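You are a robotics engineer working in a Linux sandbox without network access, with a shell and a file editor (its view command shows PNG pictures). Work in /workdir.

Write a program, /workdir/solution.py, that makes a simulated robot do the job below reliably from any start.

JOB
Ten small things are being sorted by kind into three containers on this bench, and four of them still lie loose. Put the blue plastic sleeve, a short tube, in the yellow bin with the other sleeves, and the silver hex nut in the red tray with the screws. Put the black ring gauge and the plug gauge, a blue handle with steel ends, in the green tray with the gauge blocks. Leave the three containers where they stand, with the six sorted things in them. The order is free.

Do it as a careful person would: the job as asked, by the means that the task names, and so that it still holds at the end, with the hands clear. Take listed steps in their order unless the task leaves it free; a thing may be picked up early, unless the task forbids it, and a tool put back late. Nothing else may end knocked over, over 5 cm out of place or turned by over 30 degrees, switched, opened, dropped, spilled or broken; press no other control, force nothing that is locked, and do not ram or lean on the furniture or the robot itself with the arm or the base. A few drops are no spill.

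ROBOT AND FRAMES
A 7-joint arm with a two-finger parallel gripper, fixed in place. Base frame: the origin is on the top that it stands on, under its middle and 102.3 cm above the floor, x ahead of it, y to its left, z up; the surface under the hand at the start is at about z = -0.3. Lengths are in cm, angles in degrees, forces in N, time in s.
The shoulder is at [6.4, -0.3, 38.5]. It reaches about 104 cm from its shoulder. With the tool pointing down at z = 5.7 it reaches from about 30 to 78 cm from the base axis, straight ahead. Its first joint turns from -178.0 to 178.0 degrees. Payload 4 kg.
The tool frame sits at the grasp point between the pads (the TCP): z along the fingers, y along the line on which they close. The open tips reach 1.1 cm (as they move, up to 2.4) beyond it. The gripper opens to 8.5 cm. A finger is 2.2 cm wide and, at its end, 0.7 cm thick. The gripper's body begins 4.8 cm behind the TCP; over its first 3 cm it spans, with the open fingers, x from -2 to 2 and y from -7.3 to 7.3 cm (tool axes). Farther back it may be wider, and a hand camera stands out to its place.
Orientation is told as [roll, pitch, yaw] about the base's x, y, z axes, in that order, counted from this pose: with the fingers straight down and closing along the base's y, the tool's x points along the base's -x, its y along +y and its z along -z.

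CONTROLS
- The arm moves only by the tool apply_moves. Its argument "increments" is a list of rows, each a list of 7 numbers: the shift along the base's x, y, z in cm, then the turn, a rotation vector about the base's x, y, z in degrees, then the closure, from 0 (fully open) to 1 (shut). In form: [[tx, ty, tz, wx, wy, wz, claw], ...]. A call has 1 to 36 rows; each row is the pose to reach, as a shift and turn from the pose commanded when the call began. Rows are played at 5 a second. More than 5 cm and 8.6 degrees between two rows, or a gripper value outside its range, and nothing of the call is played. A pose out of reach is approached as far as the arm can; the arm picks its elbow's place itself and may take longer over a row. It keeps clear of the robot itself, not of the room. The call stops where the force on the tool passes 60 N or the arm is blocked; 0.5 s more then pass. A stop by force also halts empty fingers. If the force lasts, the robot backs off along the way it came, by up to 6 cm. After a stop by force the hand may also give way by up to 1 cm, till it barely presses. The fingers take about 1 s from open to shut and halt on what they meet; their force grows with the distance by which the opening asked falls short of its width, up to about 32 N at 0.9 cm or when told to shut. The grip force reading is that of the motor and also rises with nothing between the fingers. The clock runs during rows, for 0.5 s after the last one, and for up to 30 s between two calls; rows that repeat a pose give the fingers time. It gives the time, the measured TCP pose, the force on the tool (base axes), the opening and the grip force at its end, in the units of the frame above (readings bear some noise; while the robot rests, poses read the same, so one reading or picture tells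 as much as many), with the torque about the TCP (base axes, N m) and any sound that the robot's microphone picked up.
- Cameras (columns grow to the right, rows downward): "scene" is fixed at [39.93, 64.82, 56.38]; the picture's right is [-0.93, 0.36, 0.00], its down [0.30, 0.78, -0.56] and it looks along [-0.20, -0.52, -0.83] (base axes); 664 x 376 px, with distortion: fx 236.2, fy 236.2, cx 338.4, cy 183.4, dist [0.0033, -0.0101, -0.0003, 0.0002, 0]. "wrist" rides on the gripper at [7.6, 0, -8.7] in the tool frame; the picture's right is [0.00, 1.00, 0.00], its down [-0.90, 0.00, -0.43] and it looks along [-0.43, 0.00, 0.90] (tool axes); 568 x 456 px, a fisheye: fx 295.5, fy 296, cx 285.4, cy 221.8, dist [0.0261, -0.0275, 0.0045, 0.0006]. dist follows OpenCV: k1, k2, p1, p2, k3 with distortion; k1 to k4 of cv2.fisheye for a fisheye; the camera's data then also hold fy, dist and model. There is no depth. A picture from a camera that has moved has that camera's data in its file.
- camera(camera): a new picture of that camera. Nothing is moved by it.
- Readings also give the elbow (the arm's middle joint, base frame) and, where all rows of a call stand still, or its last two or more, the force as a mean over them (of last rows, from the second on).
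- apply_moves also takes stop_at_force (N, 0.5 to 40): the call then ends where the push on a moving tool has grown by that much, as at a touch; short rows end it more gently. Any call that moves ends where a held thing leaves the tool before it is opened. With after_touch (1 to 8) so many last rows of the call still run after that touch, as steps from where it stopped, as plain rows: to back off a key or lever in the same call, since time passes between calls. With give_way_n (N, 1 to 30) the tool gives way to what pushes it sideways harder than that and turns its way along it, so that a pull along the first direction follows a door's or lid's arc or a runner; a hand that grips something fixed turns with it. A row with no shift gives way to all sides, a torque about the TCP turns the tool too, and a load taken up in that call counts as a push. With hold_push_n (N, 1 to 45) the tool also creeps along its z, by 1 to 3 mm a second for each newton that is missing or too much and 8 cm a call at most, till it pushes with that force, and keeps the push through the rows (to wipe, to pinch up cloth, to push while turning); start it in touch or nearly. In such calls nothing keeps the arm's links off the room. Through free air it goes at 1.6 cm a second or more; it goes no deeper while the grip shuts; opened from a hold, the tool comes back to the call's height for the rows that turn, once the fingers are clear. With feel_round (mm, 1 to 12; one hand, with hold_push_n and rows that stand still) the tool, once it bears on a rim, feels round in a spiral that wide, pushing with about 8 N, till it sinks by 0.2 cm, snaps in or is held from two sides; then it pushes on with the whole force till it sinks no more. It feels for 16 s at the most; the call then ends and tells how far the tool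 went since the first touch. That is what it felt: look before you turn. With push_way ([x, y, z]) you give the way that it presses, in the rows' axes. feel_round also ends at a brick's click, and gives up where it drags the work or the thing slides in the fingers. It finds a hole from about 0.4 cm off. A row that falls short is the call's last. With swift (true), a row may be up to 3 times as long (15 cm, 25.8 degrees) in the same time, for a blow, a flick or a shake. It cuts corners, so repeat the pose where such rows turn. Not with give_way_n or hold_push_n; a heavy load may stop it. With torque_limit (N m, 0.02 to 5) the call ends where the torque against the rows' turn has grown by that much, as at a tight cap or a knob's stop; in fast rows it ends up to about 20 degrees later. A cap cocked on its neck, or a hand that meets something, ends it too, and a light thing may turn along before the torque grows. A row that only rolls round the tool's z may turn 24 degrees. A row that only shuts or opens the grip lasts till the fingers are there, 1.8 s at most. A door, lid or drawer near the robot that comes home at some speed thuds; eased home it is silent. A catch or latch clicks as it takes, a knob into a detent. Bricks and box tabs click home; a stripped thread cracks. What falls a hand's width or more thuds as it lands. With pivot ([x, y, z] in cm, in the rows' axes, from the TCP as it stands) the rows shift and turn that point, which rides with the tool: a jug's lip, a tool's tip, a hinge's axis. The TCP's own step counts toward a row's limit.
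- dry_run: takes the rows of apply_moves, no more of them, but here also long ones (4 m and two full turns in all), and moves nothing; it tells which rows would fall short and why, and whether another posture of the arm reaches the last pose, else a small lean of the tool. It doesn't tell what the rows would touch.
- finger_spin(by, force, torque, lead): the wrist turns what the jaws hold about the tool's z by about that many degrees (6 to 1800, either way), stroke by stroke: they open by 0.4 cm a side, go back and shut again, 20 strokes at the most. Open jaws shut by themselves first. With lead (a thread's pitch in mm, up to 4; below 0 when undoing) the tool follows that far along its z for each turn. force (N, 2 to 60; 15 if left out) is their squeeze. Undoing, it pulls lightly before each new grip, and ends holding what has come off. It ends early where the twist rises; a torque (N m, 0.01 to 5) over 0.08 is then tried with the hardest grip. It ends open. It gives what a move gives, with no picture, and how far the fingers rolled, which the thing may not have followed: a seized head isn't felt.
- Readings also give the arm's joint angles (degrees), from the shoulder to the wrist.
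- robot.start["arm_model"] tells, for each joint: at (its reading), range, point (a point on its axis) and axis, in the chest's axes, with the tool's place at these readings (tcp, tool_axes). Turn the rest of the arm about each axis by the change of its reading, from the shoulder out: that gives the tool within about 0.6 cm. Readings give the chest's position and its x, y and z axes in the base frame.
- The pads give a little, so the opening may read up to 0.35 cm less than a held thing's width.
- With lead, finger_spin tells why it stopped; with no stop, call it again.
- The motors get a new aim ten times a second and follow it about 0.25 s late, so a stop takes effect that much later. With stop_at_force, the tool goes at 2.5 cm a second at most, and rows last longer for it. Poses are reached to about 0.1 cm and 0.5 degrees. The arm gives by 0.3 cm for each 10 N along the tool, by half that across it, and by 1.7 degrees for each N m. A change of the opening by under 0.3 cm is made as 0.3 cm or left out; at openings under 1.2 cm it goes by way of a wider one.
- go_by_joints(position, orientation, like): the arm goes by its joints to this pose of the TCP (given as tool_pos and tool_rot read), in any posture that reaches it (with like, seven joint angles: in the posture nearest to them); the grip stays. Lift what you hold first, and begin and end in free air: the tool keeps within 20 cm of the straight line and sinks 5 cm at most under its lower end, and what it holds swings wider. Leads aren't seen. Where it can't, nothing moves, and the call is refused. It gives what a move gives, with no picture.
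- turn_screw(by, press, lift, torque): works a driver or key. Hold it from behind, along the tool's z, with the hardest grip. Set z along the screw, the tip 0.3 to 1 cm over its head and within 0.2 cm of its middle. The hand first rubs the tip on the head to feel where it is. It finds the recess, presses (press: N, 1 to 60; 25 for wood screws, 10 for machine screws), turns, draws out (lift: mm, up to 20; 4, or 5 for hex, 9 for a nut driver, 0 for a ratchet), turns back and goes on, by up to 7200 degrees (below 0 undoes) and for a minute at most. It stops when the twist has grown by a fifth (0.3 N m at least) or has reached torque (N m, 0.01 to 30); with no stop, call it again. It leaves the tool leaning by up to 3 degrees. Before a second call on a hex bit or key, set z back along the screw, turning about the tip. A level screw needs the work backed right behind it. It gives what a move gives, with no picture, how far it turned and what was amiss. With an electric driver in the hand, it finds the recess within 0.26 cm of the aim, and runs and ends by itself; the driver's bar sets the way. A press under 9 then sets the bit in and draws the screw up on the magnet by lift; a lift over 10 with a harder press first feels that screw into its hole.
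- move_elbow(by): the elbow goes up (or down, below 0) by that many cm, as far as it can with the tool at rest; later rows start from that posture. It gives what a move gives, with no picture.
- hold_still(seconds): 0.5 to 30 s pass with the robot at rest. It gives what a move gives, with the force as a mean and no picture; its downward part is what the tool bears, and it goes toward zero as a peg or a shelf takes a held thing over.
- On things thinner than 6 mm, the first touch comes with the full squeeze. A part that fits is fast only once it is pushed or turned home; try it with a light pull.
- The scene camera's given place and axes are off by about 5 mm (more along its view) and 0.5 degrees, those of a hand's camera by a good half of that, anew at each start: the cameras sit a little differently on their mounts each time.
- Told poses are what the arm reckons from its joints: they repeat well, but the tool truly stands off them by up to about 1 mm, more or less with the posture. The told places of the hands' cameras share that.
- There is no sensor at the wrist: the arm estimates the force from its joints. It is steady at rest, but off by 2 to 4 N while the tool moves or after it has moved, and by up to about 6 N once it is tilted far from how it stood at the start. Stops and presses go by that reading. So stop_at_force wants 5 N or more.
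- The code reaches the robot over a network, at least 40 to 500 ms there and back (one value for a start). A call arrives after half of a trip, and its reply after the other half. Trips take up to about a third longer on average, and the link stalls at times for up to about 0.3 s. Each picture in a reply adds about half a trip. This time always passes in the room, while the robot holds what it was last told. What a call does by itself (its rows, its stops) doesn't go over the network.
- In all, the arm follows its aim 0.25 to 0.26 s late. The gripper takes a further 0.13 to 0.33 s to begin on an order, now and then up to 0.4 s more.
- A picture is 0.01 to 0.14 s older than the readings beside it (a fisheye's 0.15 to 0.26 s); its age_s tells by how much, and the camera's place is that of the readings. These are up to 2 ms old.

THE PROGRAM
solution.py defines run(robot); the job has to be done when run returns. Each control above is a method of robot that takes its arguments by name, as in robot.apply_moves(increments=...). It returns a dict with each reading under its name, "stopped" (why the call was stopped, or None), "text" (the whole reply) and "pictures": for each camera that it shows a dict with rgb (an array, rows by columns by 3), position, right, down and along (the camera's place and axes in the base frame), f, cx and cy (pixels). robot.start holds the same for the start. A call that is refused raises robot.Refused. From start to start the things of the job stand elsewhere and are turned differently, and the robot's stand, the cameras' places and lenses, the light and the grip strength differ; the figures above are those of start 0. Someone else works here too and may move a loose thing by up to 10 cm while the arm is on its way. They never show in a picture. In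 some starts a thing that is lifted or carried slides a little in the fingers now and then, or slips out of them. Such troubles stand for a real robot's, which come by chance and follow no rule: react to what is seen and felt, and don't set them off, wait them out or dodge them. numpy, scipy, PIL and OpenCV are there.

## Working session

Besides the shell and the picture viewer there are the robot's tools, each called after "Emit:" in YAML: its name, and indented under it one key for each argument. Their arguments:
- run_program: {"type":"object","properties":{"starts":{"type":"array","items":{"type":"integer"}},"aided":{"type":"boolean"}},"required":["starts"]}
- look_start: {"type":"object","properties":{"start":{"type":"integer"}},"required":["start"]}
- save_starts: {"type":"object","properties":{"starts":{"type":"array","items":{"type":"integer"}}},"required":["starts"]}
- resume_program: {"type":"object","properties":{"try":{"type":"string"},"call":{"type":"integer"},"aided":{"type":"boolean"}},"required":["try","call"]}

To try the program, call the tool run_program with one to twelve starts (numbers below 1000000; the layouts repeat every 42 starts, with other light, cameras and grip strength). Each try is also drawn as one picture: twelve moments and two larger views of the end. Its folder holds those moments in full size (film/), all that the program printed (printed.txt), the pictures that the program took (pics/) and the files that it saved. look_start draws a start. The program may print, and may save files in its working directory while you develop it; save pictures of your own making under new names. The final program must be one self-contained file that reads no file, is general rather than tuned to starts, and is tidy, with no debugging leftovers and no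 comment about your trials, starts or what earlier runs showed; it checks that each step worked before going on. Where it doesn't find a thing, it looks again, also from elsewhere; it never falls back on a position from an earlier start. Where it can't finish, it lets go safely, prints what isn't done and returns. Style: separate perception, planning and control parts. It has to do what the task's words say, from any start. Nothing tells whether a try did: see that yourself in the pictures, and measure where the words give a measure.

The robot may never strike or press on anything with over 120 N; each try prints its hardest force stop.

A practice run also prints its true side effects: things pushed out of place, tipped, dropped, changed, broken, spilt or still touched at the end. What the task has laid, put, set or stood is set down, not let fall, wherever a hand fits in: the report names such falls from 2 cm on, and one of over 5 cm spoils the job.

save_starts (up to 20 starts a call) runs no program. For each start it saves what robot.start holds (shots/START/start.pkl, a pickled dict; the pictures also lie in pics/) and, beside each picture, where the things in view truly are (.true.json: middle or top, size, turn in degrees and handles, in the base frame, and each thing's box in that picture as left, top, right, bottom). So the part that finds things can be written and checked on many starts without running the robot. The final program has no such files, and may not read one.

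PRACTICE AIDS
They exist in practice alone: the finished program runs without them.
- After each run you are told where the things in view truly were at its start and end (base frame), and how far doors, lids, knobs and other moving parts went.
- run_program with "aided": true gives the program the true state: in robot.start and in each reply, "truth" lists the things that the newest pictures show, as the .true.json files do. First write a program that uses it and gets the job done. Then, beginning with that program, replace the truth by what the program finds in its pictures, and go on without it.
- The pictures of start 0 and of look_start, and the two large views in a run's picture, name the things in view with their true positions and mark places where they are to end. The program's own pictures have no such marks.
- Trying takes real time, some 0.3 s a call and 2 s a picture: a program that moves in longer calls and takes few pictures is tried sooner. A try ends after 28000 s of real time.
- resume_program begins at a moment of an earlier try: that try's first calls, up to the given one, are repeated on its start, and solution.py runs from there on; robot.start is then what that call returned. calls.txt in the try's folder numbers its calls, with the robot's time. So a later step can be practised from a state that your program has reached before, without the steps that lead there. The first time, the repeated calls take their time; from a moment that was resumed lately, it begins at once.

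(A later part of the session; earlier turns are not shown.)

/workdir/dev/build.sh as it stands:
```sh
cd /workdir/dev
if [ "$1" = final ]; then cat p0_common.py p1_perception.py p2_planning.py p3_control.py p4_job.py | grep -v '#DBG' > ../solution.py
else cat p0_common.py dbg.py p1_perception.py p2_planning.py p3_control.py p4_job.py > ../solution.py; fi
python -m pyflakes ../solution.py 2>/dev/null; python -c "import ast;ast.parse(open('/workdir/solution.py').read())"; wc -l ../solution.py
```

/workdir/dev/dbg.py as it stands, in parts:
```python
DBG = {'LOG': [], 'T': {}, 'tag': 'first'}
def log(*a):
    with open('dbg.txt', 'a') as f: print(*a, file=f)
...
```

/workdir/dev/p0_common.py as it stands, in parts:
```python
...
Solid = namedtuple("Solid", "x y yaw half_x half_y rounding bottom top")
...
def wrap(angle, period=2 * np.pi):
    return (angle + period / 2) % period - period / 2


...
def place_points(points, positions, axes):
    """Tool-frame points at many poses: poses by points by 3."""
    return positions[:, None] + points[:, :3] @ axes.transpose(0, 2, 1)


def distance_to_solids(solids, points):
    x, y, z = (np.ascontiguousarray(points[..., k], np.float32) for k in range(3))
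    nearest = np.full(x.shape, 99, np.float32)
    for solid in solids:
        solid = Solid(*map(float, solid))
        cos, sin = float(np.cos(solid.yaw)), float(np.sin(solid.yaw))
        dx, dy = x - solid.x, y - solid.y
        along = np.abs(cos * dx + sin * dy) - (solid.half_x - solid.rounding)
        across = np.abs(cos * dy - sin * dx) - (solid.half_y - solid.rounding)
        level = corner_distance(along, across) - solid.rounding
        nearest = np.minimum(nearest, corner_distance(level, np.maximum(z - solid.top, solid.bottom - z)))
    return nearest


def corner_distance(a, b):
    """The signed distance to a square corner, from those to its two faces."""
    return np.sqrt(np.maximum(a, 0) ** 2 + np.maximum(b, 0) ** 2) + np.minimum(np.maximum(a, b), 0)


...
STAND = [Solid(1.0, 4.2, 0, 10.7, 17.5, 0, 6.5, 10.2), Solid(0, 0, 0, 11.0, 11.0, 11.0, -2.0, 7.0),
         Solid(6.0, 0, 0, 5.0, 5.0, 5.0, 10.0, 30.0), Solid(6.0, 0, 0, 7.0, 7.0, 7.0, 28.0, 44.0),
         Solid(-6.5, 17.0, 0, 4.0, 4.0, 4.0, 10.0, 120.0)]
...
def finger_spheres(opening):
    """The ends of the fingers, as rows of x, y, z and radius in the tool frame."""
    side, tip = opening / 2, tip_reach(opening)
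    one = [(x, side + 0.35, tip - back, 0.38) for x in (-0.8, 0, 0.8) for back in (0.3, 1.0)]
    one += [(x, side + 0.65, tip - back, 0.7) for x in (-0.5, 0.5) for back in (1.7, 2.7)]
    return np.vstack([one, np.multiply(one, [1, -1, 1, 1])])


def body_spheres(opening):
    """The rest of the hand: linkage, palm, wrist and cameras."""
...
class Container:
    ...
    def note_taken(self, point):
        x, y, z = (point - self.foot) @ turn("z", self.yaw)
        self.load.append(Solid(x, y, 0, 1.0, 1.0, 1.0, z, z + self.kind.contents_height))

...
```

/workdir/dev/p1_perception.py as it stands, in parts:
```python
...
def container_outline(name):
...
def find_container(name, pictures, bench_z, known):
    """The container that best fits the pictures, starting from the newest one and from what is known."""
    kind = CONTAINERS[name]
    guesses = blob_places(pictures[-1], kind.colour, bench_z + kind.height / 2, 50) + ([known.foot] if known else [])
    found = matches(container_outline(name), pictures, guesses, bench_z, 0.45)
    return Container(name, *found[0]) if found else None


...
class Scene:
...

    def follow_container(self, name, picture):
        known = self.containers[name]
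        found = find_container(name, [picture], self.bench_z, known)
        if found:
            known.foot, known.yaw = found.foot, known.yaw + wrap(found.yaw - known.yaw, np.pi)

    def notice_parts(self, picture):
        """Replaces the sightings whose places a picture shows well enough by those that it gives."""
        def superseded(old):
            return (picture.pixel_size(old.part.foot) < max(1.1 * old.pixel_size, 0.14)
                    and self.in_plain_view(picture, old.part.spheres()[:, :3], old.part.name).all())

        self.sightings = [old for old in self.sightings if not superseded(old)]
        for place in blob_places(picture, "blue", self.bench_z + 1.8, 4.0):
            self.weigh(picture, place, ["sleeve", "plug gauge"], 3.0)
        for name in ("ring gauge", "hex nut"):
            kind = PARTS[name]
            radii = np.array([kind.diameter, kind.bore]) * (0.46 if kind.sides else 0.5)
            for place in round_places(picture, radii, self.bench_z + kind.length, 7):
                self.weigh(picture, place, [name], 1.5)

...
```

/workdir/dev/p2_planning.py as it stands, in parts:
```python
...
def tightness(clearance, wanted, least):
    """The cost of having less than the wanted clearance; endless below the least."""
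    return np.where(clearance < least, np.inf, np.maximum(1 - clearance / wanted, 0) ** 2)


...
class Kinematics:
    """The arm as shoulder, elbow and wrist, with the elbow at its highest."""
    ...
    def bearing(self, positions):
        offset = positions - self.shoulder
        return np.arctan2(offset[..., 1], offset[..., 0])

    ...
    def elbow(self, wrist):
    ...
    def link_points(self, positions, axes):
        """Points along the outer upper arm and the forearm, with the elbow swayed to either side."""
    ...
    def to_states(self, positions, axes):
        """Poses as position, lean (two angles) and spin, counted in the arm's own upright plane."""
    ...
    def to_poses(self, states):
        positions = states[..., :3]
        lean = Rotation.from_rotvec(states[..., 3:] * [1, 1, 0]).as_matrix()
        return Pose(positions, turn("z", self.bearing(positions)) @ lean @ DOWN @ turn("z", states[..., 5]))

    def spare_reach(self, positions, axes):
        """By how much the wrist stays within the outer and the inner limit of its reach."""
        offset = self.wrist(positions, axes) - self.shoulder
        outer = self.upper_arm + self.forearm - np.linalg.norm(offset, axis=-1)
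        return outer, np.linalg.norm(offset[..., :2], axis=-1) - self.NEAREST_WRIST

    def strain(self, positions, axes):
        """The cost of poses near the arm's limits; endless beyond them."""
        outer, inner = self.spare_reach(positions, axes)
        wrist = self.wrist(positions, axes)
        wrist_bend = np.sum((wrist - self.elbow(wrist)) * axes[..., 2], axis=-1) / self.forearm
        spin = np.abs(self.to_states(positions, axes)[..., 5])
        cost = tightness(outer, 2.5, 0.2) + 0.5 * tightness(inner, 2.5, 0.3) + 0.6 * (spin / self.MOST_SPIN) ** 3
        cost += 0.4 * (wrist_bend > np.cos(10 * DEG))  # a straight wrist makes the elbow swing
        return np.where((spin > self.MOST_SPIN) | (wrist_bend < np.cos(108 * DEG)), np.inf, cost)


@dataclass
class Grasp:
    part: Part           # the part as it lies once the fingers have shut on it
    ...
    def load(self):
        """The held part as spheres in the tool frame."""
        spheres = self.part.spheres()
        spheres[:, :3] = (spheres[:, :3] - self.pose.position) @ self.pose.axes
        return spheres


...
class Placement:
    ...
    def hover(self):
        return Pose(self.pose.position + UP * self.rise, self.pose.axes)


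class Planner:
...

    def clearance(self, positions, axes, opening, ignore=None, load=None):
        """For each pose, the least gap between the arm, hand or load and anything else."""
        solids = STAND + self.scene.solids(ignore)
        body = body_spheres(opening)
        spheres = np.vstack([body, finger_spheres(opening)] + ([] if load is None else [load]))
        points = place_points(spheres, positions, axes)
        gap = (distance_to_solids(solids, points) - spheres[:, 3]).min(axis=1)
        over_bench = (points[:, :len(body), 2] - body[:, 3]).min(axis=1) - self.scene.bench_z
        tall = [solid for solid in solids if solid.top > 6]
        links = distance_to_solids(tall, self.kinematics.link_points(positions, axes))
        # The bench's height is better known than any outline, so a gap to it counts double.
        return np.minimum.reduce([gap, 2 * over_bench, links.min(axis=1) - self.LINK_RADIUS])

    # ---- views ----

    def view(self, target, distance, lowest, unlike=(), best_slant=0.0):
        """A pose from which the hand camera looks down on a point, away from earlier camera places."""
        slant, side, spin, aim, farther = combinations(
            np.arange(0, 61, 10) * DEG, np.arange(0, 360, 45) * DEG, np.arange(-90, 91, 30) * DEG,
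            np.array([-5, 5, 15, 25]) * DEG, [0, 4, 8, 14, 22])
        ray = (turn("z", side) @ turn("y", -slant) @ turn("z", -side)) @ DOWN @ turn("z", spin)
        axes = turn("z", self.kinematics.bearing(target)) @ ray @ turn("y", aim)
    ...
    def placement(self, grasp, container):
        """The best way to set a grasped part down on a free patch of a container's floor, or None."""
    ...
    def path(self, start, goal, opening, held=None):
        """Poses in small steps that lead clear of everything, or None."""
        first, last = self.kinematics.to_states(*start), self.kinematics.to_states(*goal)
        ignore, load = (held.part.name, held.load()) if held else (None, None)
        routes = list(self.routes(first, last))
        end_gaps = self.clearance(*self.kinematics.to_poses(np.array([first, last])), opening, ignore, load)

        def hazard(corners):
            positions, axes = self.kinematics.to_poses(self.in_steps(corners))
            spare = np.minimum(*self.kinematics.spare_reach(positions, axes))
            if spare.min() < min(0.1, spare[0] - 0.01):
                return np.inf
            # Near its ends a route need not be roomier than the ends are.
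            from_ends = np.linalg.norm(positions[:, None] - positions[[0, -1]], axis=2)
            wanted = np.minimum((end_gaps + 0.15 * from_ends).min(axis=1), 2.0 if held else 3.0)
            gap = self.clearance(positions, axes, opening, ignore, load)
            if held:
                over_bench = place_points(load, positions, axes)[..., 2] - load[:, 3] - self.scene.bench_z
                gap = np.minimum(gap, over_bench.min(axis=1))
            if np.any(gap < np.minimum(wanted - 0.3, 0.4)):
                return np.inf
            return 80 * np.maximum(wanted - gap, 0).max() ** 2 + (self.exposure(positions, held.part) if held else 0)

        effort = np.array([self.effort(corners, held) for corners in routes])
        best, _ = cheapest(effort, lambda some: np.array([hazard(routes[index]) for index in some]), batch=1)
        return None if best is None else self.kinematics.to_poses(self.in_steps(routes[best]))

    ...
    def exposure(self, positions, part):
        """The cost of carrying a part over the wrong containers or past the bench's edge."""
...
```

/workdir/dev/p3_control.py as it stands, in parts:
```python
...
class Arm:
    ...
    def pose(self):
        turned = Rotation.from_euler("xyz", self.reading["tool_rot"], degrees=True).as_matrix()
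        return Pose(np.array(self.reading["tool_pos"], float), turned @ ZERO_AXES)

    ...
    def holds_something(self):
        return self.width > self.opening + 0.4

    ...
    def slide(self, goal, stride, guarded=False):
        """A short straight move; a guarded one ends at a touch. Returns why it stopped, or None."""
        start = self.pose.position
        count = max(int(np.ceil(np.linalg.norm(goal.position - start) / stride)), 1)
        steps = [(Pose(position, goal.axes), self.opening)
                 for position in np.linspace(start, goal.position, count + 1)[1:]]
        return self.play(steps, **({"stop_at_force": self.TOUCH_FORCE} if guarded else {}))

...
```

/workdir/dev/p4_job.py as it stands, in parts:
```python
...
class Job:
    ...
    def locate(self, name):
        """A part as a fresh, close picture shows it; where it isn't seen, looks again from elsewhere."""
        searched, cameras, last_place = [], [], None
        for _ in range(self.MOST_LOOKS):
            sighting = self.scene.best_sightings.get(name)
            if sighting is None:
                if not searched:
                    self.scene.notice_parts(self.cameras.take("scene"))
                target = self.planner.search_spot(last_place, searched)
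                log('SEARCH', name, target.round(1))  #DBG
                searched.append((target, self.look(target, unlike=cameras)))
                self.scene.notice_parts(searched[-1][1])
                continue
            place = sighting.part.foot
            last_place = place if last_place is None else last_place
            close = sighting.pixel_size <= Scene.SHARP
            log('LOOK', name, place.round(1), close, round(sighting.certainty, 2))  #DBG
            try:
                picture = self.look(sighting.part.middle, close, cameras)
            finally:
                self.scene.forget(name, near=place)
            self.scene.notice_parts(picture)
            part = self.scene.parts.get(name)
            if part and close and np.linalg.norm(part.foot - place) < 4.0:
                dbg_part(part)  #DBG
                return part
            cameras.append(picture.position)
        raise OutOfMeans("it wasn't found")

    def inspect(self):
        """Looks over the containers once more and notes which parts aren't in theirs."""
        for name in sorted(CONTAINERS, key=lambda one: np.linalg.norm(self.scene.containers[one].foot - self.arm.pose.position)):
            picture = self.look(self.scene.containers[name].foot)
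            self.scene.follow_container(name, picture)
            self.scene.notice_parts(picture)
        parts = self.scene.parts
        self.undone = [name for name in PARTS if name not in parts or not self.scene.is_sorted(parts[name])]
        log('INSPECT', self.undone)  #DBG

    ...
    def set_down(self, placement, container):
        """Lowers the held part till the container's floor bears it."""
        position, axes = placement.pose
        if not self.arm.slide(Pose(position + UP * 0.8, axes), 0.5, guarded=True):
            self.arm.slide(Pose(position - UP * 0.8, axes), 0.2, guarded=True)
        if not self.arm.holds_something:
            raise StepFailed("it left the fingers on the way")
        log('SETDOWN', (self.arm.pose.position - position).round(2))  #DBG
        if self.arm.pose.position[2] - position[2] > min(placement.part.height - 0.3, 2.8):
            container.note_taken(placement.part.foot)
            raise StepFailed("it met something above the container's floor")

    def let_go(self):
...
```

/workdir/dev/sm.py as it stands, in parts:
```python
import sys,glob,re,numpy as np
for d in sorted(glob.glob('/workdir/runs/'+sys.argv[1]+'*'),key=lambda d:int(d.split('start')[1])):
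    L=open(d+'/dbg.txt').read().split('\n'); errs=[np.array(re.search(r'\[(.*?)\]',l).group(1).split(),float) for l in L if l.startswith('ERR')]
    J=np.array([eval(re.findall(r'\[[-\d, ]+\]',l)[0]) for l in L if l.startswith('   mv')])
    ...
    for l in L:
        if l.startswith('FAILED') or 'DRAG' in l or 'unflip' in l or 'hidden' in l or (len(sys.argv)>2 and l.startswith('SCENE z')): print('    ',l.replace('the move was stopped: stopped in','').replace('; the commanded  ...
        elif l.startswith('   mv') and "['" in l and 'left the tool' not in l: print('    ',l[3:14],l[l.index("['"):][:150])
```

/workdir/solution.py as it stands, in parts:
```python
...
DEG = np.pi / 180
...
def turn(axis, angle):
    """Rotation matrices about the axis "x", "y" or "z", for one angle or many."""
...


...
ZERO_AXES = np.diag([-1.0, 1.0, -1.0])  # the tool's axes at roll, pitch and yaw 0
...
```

```bash
cd /workdir/dev; python sm.py 009 1; grep TOUCH ../runs/009*/dbg.txt | cut -c9-; grep -v -E "match" ../runs/009_start43/dbg.txt | sed -n '/^SCENE z/,/LOOK hex/p' | grep -v "saw [hrp]" | cut -c1-230
```

```text
009_start42 ['END t 227.2 cpu 32 pics 28'] maxerr 0.29 surv 8 srch 1 J [39 33 66] elb 1
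     SCENE z -0.69 bottles (49.6 57.5 y84 12.2x6.4) tall (17.7 114.1 y27 7.9x17.8) true [([49.7, 57.0, 12.8], 88.0, -0.7)]
009_start43 ['END t 328.0 cpu 41 pics 36'] maxerr 0.27 surv 5 srch 0 J [44 32 59] elb 1
     SCENE z -0.94 bottles (-73.3 34.1 y-63 12.2x6.4) (56.4 -45.6 y2 12.2x6.4) (88.9 -46.9 y-36 12.2x6.4) tall true [([56.0, -45.9, 12.6], -5.0, -0.9)]
     FAILED sleeve it met something above the container's floor
     FAILED sleeve it no longer lies where it was seen
     FAILED hex nut  row 5: the held thing left the tool
     FAILED hex nut  row 14: the held thing left the tool
009_start44 ['END t 198.0 cpu 23 pics 22'] maxerr 0.27 surv 5 srch 0 J [ 40  52 111] elb 2
     SCENE z -0.44 bottles (37.4 5.8 y-42 12.2x6.4) tall true [([36.9, 5.8, 13.1], 135.0, -0.4)]
009_start45 ['END t 207.3 cpu 20 pics 21'] maxerr 0.28 surv 4 srch 0 J [ 51  49 116] elb 6
     SCENE z -0.13 bottles (79.0 28.1 y53 12.2x6.4) tall true []
009_start50 ['END t 311.0 cpu 33 pics 34'] maxerr 0.22 surv 6 srch 0 J [43 26 90] elb 4
     SCENE z -0.52 bottles (39.8 2.7 y-48 12.2x6.4) (7.6 29.6 y-25 12.2x6.4) tall (95.3 -12.8 y45 19.3x4.4) true [([39.6, 2.3, 13.0], 131.0, -0.5)]
     FAILED sleeve it no longer lies where it was seen
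     FAILED hex nut it didn't come up with the hand
     FAILED hex nut  row 16: the held thing left the tool
     FAILED plug gauge  row 13: the held thing left the tool
     PLAN plug gauge [180.0, -50.0, -30.0, 21.0, -2.4, 5.3, 10.6] DRAG place 8.74 [ 81.9 -39.   -0.5]
009_start51 ['END t 216.7 cpu 28 pics 25'] maxerr 0.34 surv 6 srch 1 J [ 44  50 166] elb 8
     SCENE z -0.88 bottles (15.5 36.6 y-1 12.2x6.4) (-23.8 28.8 y28 12.2x6.4) tall true [([15.5, 36.2, 12.6], -179.0, -0.8)]
009_start52 ['END t 212.8 cpu 31 pics 25'] maxerr 0.21 surv 8 srch 0 J [ 39  52 105] elb 2
     SCENE z -0.12 bottles (11.6 44.7 y8 12.2x6.4) (-26.0 33.9 y42 12.2x6.4) tall (-51.7 10.0 y31 29.6x7.5) true [([11.9, 44.7, 13.4], -173.0, -0.1)]
009_start53 ['END t 229.7 cpu 27 pics 24'] maxerr 0.33 surv 7 srch 0 J [51 48 58] elb 2
     SCENE z -0.82 bottles (-75.8 22.0 y-34 12.2x6.4) (7.8 -106.5 y76 12.2x6.4) (67.7 -40.0 y3 12.2x6.4) (93.5 -32.5 y26 12.2x6.4) tall true [([67.4, -40.6, 12.7], 2.0, -0.8)]
009_start42/dbg.txt:TOUCH [20.  52.   2.1] -0.68 True
009_start42/dbg.txt:TOUCH [34.  44.   2.1] -0.7 True
009_start43/dbg.txt:TOUCH [ 56.  -16.    2.1] -0.92 True
009_start43/dbg.txt:TOUCH [  8.  -40.    2.1] -0.95 True
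009_start44/dbg.txt:TOUCH [ 28.  -16.    2.1] -0.44 True
009_start44/dbg.txt:TOUCH [32.  -6.   2.1] -0.43 True
009_start45/dbg.txt:TOUCH [ 42.  -16.    2.1] -0.12 True
009_start45/dbg.txt:TOUCH [46.  -8.   2.1] -0.13 True
009_start50/dbg.txt:TOUCH [ 20.  -24.    2.1] -0.52 True
009_start50/dbg.txt:TOUCH [ 66.  -30.    2.1] -0.52 True
009_start51/dbg.txt:TOUCH [28.  16.   2.1] -0.88 True
009_start51/dbg.txt:TOUCH [62.   6.   2.1] -0.87 True
009_start52/dbg.txt:TOUCH [20.  24.   2.1] -0.12 True
009_start52/dbg.txt:TOUCH [28.  16.   2.1] -0.12 True
009_start53/dbg.txt:TOUCH [ 54.  -14.    2.1] -0.81 True
009_start53/dbg.txt:TOUCH [52.   0.   2.1] -0.83 True
SCENE z -0.94 bottles (-73.3 34.1 y-63 12.2x6.4) (56.4 -45.6 y2 12.2x6.4) (88.9 -46.9 y-36 12.2x6.4) tall true [([56.0, -45.9, 12.6], -5.0, -0.9)]
SCENE yellow bin [ 27.4 -33.1  -0.9] 274 (7.1 0.0 y-90 4.8x5.2) (-7.3 0.1 y-90 4.6x4.8)
SCENE red tray [30.4 -3.1 -0.9] -5 (-5.2 -3.8 y86 4.9x3.0) (-6.1 3.6 y-90 2.8x3.8)
SCENE green tray [  0.1 -23.7  -0.9] -5 (-8.2 -2.8 y0 4.0x1.6) (-8.1 3.2 y-90 3.2x4.2)
LOOK sleeve [ 44.  -13.9  -0.9] True 0.84
   mv t=69.9 n=16 [37.75, -11.21, 16.4] err [ 0.02 -0.03 -0.03] F [1.0, 1.7, 1.4] w 0.00/0.00 ff 33 [-26, 27, -8, 130, 12, 19, -12]  
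   mv t=72.5 n=2 [37.68, -11.19, 16.38] err [-0.07  0.02 -0.02] F [1.3, 1.8, 1.3] w 8.53/8.50 ff 0 [-26, 27, -9, 130, 12, 19, -12]  
   PIC 7 wrist
   saw sleeve [ 43.41 -14.12  -0.94] 0  1.0 px 0.09
ERR sleeve [ 0.21 -0.02  0.01] 0 False 0
PLAN sleeve [280.0, -5.0, 0.0, 0.0, 0.0, 6.2, 0.1]  place 0.75 [ 27.4 -33.1  -0.5]
   mv t=76.3 n=2 [37.68, -11.19, 16.38] err [0. 0. 0.] F [1.2, 1.6, 1.3] w 6.24/6.20 ff 0 [-26, 27, -9, 130, 12, 19, -12]  
   mv t=79.2 n=10 [43.44, -14.05, 8.7] err [ 0.05 -0.03 -0.04] F [1.2, 1.3, 0.4] w 6.24/6.20 ff 0 [-10, 43, 10, 118, -9, 17, -54]  
   PIC 8 wrist
   again [1.] 0.94 [-0.08 -0.08  0.  ] 0
ERR sleeve [ 0.12 -0.07  0.01] 0 False 0
   mv t=82.6 n=10 [43.27, -14.07, 3.75] err [-0.04  0.02  0.01] F [1.5, 0.4, 1.9] w 6.24/6.20 ff 0 [-11, 50, 8, 119, -10, 9, -54] G 
   mv t=84.0 n=3 [43.38, -14.13, 3.81] err [ 0.07 -0.04  0.07] F [1.3, 0.5, 2.1] w 3.72/2.40 ff 42 [-12, 50, 8, 118, -10, 10, -53]  
   mv t=85.4 n=3 [43.26, -14.01, 6.71] err [-0.05  0.07 -0.03] F [0.6, -1.0, -0.4] w 3.72/2.40 ff 42 [-11, 46, 9, 119, -10, 14, -53]  
   mv t=89.8 n=17 [27.46, -33.02, 14.27] err [0.   0.03 0.03] F [1.7, -0.1, 0.0] w 3.72/2.40 ff 41 [-37, 36, 22, 118, -18, 27, -59]  
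   mv t=93.9 n=19 [27.36, -33.19, 7.12] err [-0.1  -0.14  2.18] F [0.4, 1.7, 2.6] w 3.80/2.40 ff 0 [-42, 46, 16, 119, -22, 17, -56] G ["stopped in row 17: the force on the tool changed by as much as was asked; the commanded pose n
SETDOWN [-0.1  -0.14  2.98]
FAILED sleeve it met something above the container's floor
   mv t=97.7 n=14 [43.41, -13.99, 6.69] err [ 0.1   0.09 -0.05] F [1.5, 0.1, 0.1] w 2.44/2.40 ff 0 [-11, 46, 9, 119, -13, 14, -50]  
   mv t=99.5 n=5 [43.41, -14.0, 10.67] err [ 0.   -0.01 -0.02] F [0.1, 0.8, 0.4] w 2.44/2.40 ff 0 [-9, 40, 12, 119, -12, 20, -50]  
LOOK sleeve [ 43.4 -14.   -0.9] True 0.0
   mv t=102.3 n=10 [37.24, -11.26, 16.41] err [ 0.03 -0.03 -0.02] F [1.8, 1.0, 0.5] w 2.44/2.40 ff 0 [-24, 26, -6, 131, 10, 18, -10]  
   mv t=104.5 n=2 [37.25, -11.27, 16.39] err [ 0.01 -0.01 -0.02] F [1.5, 1.0, 0.6] w 8.53/8.50 ff 0 [-25, 26, -6, 131, 10, 18, -10]  
   PIC 9 wrist
   saw sleeve [ 43.38 -22.13  -0.94] 0  0.89 px 0.09
LOOK sleeve [ 43.4 -22.1  -0.9] True 0.8
   mv t=107.3 n=4 [41.26, -20.47, 16.06] err [-0.08 -0.02 -0.  ] F [0.1, 1.3, 0.6] w 8.53/8.50 ff 0 [-35, 32, -7, 118, 8, 26, -9]  
   PIC 10 wrist
   saw sleeve [ 43.29 -21.87  -0.94] 0  0.88 px 0.09
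ERR sleeve [ 0.09  0.23 -0.39] 0 False 0
PLAN sleeve [330.0, -15.0, 0.0, 0.0, 0.0, 6.2, 0.1]  place 5.56 [ 23.4 -33.4  -0.5]
   mv t=111.9 n=2 [41.27, -20.43, 16.08] err [0.01 0.04 0.02] F [0.1, 1.5, 0.4] w 6.24/6.20 ff 0 [-35, 32, -7, 118, 9, 25, -9]  
   mv t=113.6 n=4 [43.64, -22.0, 8.83] err [ 0.01  0.07 -0.03] F [2.1, 0.6, 1.6] w 6.24/6.20 ff 0 [-35, 53, -7, 92, 7, 51, -5]  
   PIC 11 wrist
   again [1.] -0.0 [1. 0. 0.] 0
   saw sleeve [ 43.6  -25.04  -0.94] 0  0.81 px 0.06
FAILED sleeve it no longer lies where it was seen
   mv t=116.3 n=4 [43.63, -22.07, 12.87] err [-0.01 -0.07  0.04] F [0.3, 0.4, -0.6] w 6.24/6.20 ff 0 [-35, 48, -7, 92, 6, 55, -5]  
LOOK sleeve [ 43.6 -25.   -0.9] True 0.75
   mv t=118.0 n=4 [38.2, -20.95, 16.44] err [ 0.01 -0.    0.01] F [0.5, 1.4, -0.1] w 6.24/6.20 ff 0 [-37, 30, -5, 122, 8, 24, -8]  
   mv t=119.6 n=2 [38.23, -20.98, 16.44] err [ 0.03 -0.03  0.  ] F [1.3, 2.2, -1.1] w 8.53/8.50 ff 0 [-38, 30, -6, 122, 7, 24, -8]  
   PIC 12 wrist
   saw sleeve [ 43.89 -25.08  -0.94] 0  1.02 px 0.09
ERR sleeve [ 0.19  0.02 -0.39] 0 False 0
PLAN sleeve [330.0, 15.0, 0.0, 0.0, 0.0, 6.2, 0.1]  place 5.56 [ 23.4 -33.4  -0.5]
   mv t=124.0 n=2 [38.23, -20.97, 16.43] err [ 0.    0.01 -0.01] F [1.2, 2.2, -0.9] w 6.24/6.20 ff 0 [-38, 30, -6, 122, 7, 24, -8]  
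   mv t=125.8 n=4 [44.29, -25.3, 8.87] err [ 0.06 -0.02  0.01] F [1.3, -0.6, 0.7] w 6.24/6.20 ff 0 [-36, 54, -6, 86, 7, 55, -2]  
   PIC 13 wrist
   again [1.] 0.7 [-0.26  0.18  0.  ] 0
ERR sleeve [ 0.06  0.13 -0.39] 0 False 0
   mv t=129.4 n=11 [43.9, -25.02, 3.79] err [-0.04  0.06 -0.07] F [0.2, -0.6, 1.0] w 6.24/6.20 ff 0 [-37, 60, -6, 87, 8, 49, -4] G 
   mv t=130.8 n=3 [43.9, -25.13, 3.88] err [-0.04 -0.05  0.02] F [0.3, -0.6, 1.8] w 3.77/2.40 ff 42 [-37, 60, -7, 87, 8, 48, -3]  
   mv t=132.2 n=3 [44.06, -25.07, 6.9] err [0.02 0.06 0.04] F [1.6, 0.6, -0.3] w 3.77/2.40 ff 42 [-37, 56, -6, 88, 8, 52, -4]  
   mv t=134.2 n=5 [40.47, -26.57, 6.93] err [ 0.04 -0.02  0.03] F [1.9, 1.8, 0.3] w 3.77/2.40 ff 42 [-39, 53, -9, 96, 18, 45, 11]  
   mv t=137.6 n=13 [23.59, -33.44, 14.37] err [-0.03 -0.03  0.01] F [1.4, 0.6, 0.4] w 3.77/2.40 ff 42 [-58, 39, -8, 111, 26, 42, 30]  
   mv t=142.2 n=19 [23.61, -33.42, 5.0] err [-0.01 -0.01 -0.06] F [1.4, 1.1, 1.1] w 3.77/2.40 ff 42 [-55, 51, -3, 111, 30, 30, 25] G 
   mv t=144.6 n=8 [23.62, -33.38, 3.5] err [0.   0.03 0.04] F [0.9, -0.2, 0.3] w 3.77/2.40 ff 42 [-54, 53, -2, 111, 30, 28, 25] G 
SETDOWN [ 0.    0.03 -0.76]
   mv t=146.2 n=2 [23.61, -33.39, 3.49] err [-0.01 -0.01 -0.01] F [0.7, -0.2, 0.4] w 4.91/4.90 ff 0 [-54, 53, -2, 111, 30, 28, 25]  
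   mv t=148.7 n=8 [23.67, -33.41, 14.41] err [0.05 0.   0.05] F [1.2, -1.0, 0.4] w 4.91/4.90 ff 0 [-58, 39, -8, 111, 25, 43, 32]  
LOOK sleeve [ 23.4 -33.4  -0.5] True 0.0
   mv t=151.9 n=11 [20.63, -27.23, 16.77] err [-0.02 -0.01 -0.06] F [1.0, -0.1, 1.4] w 4.91/4.90 ff 0 [-63, 24, -1, 135, 1, 16, -1]  
   mv t=153.8 n=2 [20.63, -27.25, 16.77] err [ 0.   -0.02  0.  ] F [1.3, -0.1, 1.4] w 8.53/8.50 ff 0 [-62, 24, -1, 135, 1, 16, -2]  
   PIC 14 wrist
   saw sleeve [ 23.67 -33.44  -0.54] 0  1.02 px 0.09
ERR sleeve [ 0.07 -0.04  0.41] 0 False 0
LOOK hex nut [ 67.2 -13.5  -0.9] True 0.61
```

View /workdir/runs/009_start43/film.png

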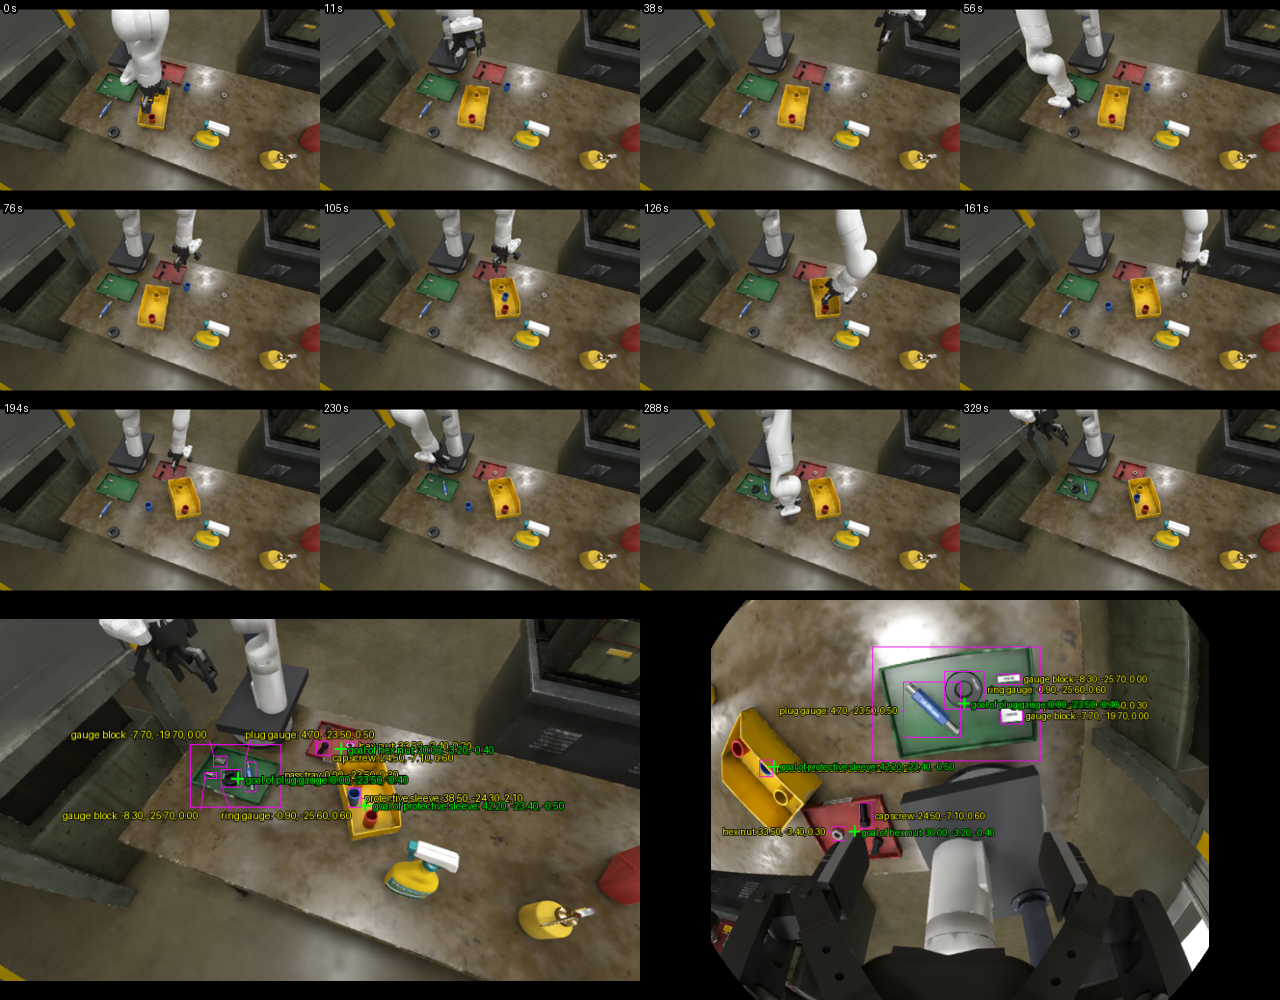

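```bash
cd /workdir/dev; python - <<'E'
s=open('p0_common.py').read()
old=s[s.index("def distance_to_solids("):s.index("def corner_distance(")]
new='''def distances_to_each(solids, points):
    """Yields the points' distances to each solid in turn; below 0 within it."""
    x, y, z = (np.ascontiguousarray(points[..., k], np.float32) for k in range(3))
    for solid in solids:
        solid = Solid(*map(float, solid))
        cos, sin = float(np.cos(solid.yaw)), float(np.sin(solid.yaw))
        dx, dy = x - solid.x, y - solid.y
        along = np.abs(cos * dx + sin * dy) - (solid.half_x - solid.rounding)
        across = np.abs(cos * dy - sin * dx) - (solid.half_y - solid.rounding)
        level = corner_distance(along, across) - solid.rounding
        yield corner_distance(level, np.maximum(z - solid.top, solid.bottom - z))


def distance_to_solids(solids, points):
    return functools.reduce(np.minimum, distances_to_each(solids, points), np.full(points.shape[:-1], 99, np.float32))


'''
s=s.replace(old,new); open('p0_common.py','w').write(s)

s=open('p2_planning.py').read()
old=s[s.index("    def clearance(self"):s.index("    # ---- views ----")]
new='''    def gaps(self, positions, axes, opening, ignore=None, load=None):
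        """The gaps that the hand, its load and the arm leave: a row for each obstacle, a column for each pose."""
        solids = STAND + self.scene.solids(ignore)
        body = body_spheres(opening)
        spheres = np.vstack([body, finger_spheres(opening)] + ([] if load is None else [load]))
        points = place_points(spheres, positions, axes)
        gaps = [(distances - spheres[:, 3]).min(axis=1) for distances in distances_to_each(solids, points)]
        tall, links = [solid for solid in solids if solid.top > 6], self.kinematics.link_points(positions, axes)
        gaps += [distances.min(axis=1) - self.LINK_RADIUS for distances in distances_to_each(tall, links)]
        # The bench's height is better known than any outline, so a gap to it counts double.
        over_bench = (points[:, :len(body), 2] - body[:, 3]).min(axis=1) - self.scene.bench_z
        return np.array(gaps + [2 * over_bench])

    def clearance(self, positions, axes, opening, ignore=None, load=None):
        return self.gaps(positions, axes, opening, ignore, load).min(axis=0)

'''
s=s.replace(old,new)
s=s.replace("end_gaps = self.clearance(*self","end_gaps = self.gaps(*self")
old=s[s.index("            # Near its ends a route"):s.index("        effort = np.array([self.effort")]
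new='''            # Near its ends, a route need not keep farther from an obstacle than the ends do.
            from_ends = np.linalg.norm(positions[:, None] - positions[[0, -1]], axis=2)
            wanted = np.minimum((end_gaps[:, None] + 0.15 * from_ends).min(axis=2), 2.0 if held else 3.0)
            gaps = self.gaps(positions, axes, opening, ignore, load)
            if np.any(gaps < np.minimum(wanted - 0.3, 0.4)):
                return np.inf
            return 80 * np.maximum(wanted - gaps, 0).max() ** 2 + (self.exposure(positions, held.part) if held else 0)

'''
s=s.replace(old,new)
s=s.replace('''        end_gaps = self.gaps(*self.kinematics.to_poses(np.array([first, last])), opening, ignore, load)

''','''
        def gaps_at(positions, axes):
            gaps = self.gaps(positions, axes, opening, ignore, load)
            if not held:
                return gaps
            over_bench = place_points(load, positions, axes)[..., 2] - load[:, 3] - self.scene.bench_z
            return np.vstack([gaps, over_bench.min(axis=1)])

        end_gaps = gaps_at(*self.kinematics.to_poses(np.array([first, last])))

''')
s=s.replace('''            gaps = self.gaps(positions, axes, opening, ignore, load)
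            if np.any(gaps''','''            gaps = gaps_at(positions, axes)
            if np.any(gaps''')
open('p2_planning.py','w').write(s)

s=open('p3_control.py').read()
s=s.replace("return self.width > self.opening + 0.4","return self.width > self.opening + 0.4 and self.reading[\"finger_force\"] > 5")
open('p3_control.py','w').write(s)

s=open('p1_perception.py').read()
old=s[s.index("    def follow_container(self"):s.index("    def notice_parts(self")]
new='''    def update(self, picture):
        if picture.from_hand:
            for container in self.containers.values():
                self.follow_container(container, picture)
        self.notice_parts(picture)

    def follow_container(self, known, picture):
        """Notes where a container now stands, if a picture clearly shows that it has been moved."""
        def agreement(container):
            return np.ravel(container_outline(known.name).agreement(picture, container.foot[None], [container.yaw], 0.3))

        score, share = agreement(known)
        log('   box', known.name, round(score, 2), round(share, 2))  #DBG
        found = share > 0.5 and score < 0.45 and find_container(known.name, [picture], self.bench_z, known)
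        if found and agreement(found)[0] > max(score + 0.25, 0.5) and np.linalg.norm(found.foot - known.foot) < 20:
            log('MOVED', known.name, known.foot.round(1), found.foot.round(1), agreement(found).round(2))  #DBG
            known.foot, known.yaw = found.foot, known.yaw + wrap(found.yaw - known.yaw, np.pi)

'''
s=s.replace(old,new); open('p1_perception.py','w').write(s)

s=open('p4_job.py').read()
s=s.replace('''            self.scene.follow_container(name, picture)
            self.scene.notice_parts(picture)
''','''            self.scene.notice_parts(picture)
''').replace("self.scene.notice_parts(","self.scene.update(")
s=s.replace('''            container.note_taken(placement.part.foot)
''','''            container.note_taken(placement.part.foot)
            self.arm.slide(placement.hover(), 1.5)
''')
open('p4_job.py','w').write(s)
E
sed -i "s/or 'DRAG' in l/or 'DRAG' in l or l.startswith('MOVED')/" sm.py; sh build.sh; grep -v -E "match|saw" ../runs/009_start51/dbg.txt | sed -n '/LOOK hex/,/LOOK plug/p' | cut -c1-200 | sed 's/err.*w / w /'; cat ../runs/009*/dbg.txt | grep -E "w [0-9.]+/" | awk '{for(i=1;i<=NF;i++) if($i=="w"){split($(i+1),a,"/"); if(a[1]-a[2]>0.4) print $(i+3)}}' | sort -n | uniq -c | tr '\n' ';'
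```

```text
1788 ../solution.py
LOOK hex nut [10.8 24.2 -0.9] True 0.8
   mv t=102.9 n=18 [17.71, 20.83, 14.02]  w 8.53/8.50 ff 0 [53, 30, 4, 136, -23, 25, 110]  
   PIC 13 wrist
ERR hex nut [-0.23  0.02 -0.03] 3 False 0
PLAN hex nut [170.0, -60.0, 0.0, 0.0, 0.0, 5.4, 4.0]  place 0.25 [45.8 -2.  -0.4]
   mv t=105.6 n=2 [17.73, 20.81, 14.05]  w 5.44/5.45 ff 0 [53, 30, 4, 136, -23, 25, 110]  
   mv t=107.6 n=7 [15.98, 23.13, 9.41]  w 5.44/5.45 ff 0 [31, 54, -12, 116, -18, 46, 144]  
   mv t=109.2 n=5 [14.97, 24.71, 6.44]  w 5.44/5.45 ff 0 [25, 72, -19, 99, -12, 63, 158]  
   elbow [37.1 24.3 53. ] [42.51, 16.41, 51.4] [40.4, 19.8, 52.5] 110.4 [30.7, 70.7, -10.4, 99.8, -20.0, 64.7, 165.6] [14.93, 24.68, 6.47]
   PIC 14 wrist
   again [1.] 0.99 [ 0.   -0.08  0.  ] -2
ERR hex nut [-0.22 -0.07 -0.03] 3 False 0
   mv t=113.8 n=13 [11.29, 24.15, 1.44]  w 5.44/5.45 ff 0 [25, 80, -22, 100, -8, 54, 155] G 
   mv t=114.9 n=3 [11.32, 24.15, 1.46]  w 3.02/1.65 ff 20 [24, 80, -22, 101, -8, 54, 155]  
   mv t=116.3 n=4 [13.53, 24.49, 4.5]  w 3.02/1.65 ff 21 [23, 76, -23, 100, -8, 59, 154]  
   mv t=119.3 n=12 [24.73, 14.78, 4.47]  w 3.02/1.65 ff 21 [-33, 75, -28, 122, -14, 29, 152]  
   elbow [44.6 -7.3 53.5] [39.81, -22.4, 49.6] [42.32, -16.21, 52.32] 121.0 [-23.2, 71.0, -15.4, 122.2, -36.3, 35.0, 174.7] [24.77, 14.79, 4.51]
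   mv t=125.2 n=18 [45.22, -2.91, 5.82]  w 3.02/1.65 ff 21 [-79, 85, -43, 116, -29, 17, 147]  
   elbow [ 33.6 -28.5  52.4] [13.61, -41.2, 42.61] [19.01, -39.08, 47.2] 127.2 [-70.7, 78.5, -31.8, 117.0, -58.6, 26.6, 173.6] [45.17, -2.86, 5.84]
   mv t=129.1 n=7 [45.21, -2.85, 2.73]  w 3.02/1.65 ff 20 [-74, 86, -36, 114, -47, 21, 166] G 
   mv t=131.2 n=8 [45.22, -2.86, 1.94]  w 7: the force on the tool changed by as much as 
SETDOWN [ 0.02 -0.01 -0.02]
   mv t=132.6 n=2 [45.21, -2.84, 1.95]  w 4.21/4.15 ff 0 [-77, 89, -39, 113, -33, 18, 154]  
   mv t=133.7 n=3 [45.18, -2.86, 5.94]  w 4.21/4.15 ff 0 [-78, 84, -42, 117, -32, 17, 149]  
LOOK hex nut [45.8 -2.  -0.4] True 0.0
   mv t=135.5 n=6 [42.94, -2.28, 9.14]  w 4.21/4.15 ff 0 [-68, 65, -44, 130, -50, 0, 127]  
   elbow [ 32.9 -19.4  64.3] [19.8, -35.3, 56.79] [19.81, -35.28, 56.7] 136.5 [-67.6, 64.9, -44.2, 129.7, -49.5, 0.2, 127.4] [42.95, -2.29, 9.13]
   mv t=139.3 n=9 [39.07, -1.26, 15.17]  w 4.21/4.15 ff 0 [23, 31, 34, 133, -49, 23, 50]  
   elbow [25.8 -0.8 75.6] [26.39, 8.1, 74.39] [26.19, 4.59, 75.1] 140.7 [14.4, 29.1, 22.2, 132.8, -36.3, 18.4, 36.4] [39.05, -1.26, 15.13]
   mv t=142.4 n=2 [39.05, -1.26, 15.12]  w 8.53/8.50 ff 0 [14, 29, 22, 133, -36, 18, 36]  
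   PIC 15 wrist
ERR hex nut [ 0.22 -0.02 -0.03] 1 False 0
LOOK plug gauge [74.6 39.9 -0.9] True 0.79
      1 0;      8 20;     15 21;      8 22;     12 23;      3 24;     13 25;     59 26;      1 32;      1 34;      5 36;     17 37;     11 41;     38 42;
```

```bash
cd /workdir/dev; python - <<'E'
s=open('p2_planning.py').read()
old=s[s.index("    def strain(self"):s.index("@dataclass\nclass Grasp")]
new='''    def wrist_angles(self, positions, axes):
        """How far the forearm rolls, the wrist bends and the hand rolls."""
        wrist = self.wrist(positions, axes)
        forearm, hinge = (wrist - self.elbow(wrist)) / self.forearm, -turn("z", self.bearing(wrist))[..., 1]
        local = np.stack([np.cross(hinge, forearm), hinge, forearm], axis=-2) @ axes
        forearm_roll = np.arctan2(local[..., 1, 2], local[..., 0, 2])
        hand_roll = np.arctan2(local[..., 2, 1], -local[..., 2, 0]) + forearm_roll - wrap(forearm_roll, np.pi)
        return np.abs([wrap(forearm_roll, np.pi), np.arccos(np.clip(local[..., 2, 2], -1, 1)), wrap(hand_roll)])

    def strain(self, positions, axes):
        """The cost of poses near the arm's limits; endless beyond them."""
        outer, inner = self.spare_reach(positions, axes)
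        forearm_roll, bend, hand_roll = self.wrist_angles(positions, axes)
        spin = np.abs(self.to_states(positions, axes)[..., 5])
        cost = tightness(outer, 2.5, 0.2) + 0.5 * tightness(inner, 2.5, 0.3)
        cost += 0.6 * (np.maximum(spin, hand_roll) / self.MOST_SPIN) ** 3 + 0.15 * forearm_roll ** 2
        cost += 2 * tightness(np.pi - hand_roll, 40 * DEG, 0)
        cost += 0.4 * (bend < 10 * DEG)  # a straight wrist makes the elbow swing
        return np.where((spin > self.MOST_SPIN) | (bend > 108 * DEG), np.inf, cost)


'''
s=s.replace(old,new); open('p2_planning.py','w').write(s)
E
sh build.sh; cat > t11.py <<'E'
import sys; sys.path.insert(0,'..')
from solution import *
import json,re,pickle
K=Kinematics(pickle.load(open('../shots/0/start.pkl','rb')))
for r in ('009_start51','009_start45'):
    LG=json.load(open(f'../runs/{r}/log.json')); J=None
    for l in open(f'../runs/{r}/dbg.txt'):
        if l.startswith('   mv'): J=eval(re.findall(r'\[[-\d, ]+\]',l)[0])
        if l.startswith('   elbow'): J=eval(re.findall(r'\[[-\d,. ]+\]',l)[3])
        if l.startswith('   PIC'):
            e=LG[int(l.split()[1])]; ax=Rotation.from_euler('xyz',e['rot'],degrees=True).as_matrix()@ZERO_AXES
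            if abs(J[6])>30: print(np.round(J[4:]),(K.wrist_angles(np.array([e['pos']]),ax[None])[:,0]/DEG).round())
E
python t11.py
```

```text
1798 ../solution.py
[-8 67 60] [ 8. 67. 60.]
[-31  -1  35] [3. 1. 6.]
[  2  68 -42] [ 1. 68. 41.]
[-23  25 110] [ 19.  24. 105.]
[-20.  65. 166.] [ 29.  69. 174.]
[-36  18  36] [ 0. 15.  1.]
[-15.  26. -79.] [ 11.  26. 103.]
[  6  27 -45] [ 3. 27. 42.]
[-22  24 116] [ 37.  28. 132.]
```

```bash
cd /workdir/dev; grep -n "def wrist_angles\|def gaps\|def bare_spot\|def update\|finger_force" p*.py; sh build.sh; ls ../runs | tail -3
```

```text
p1_perception.py:426:    def update(self, picture):
p2_planning.py:91:    def wrist_angles(self, positions, axes):
p2_planning.py:169:    def gaps(self, positions, axes, opening, ignore=None, load=None):
p2_planning.py:450:    def bare_spot(self, earlier):
p2_planning.py:484:        def gaps_at(positions, axes):
p3_control.py:38:        return self.width > self.opening + 0.4 and self.reading["finger_force"] > 5
1798 ../solution.py
009_start51
009_start52
009_start53
```

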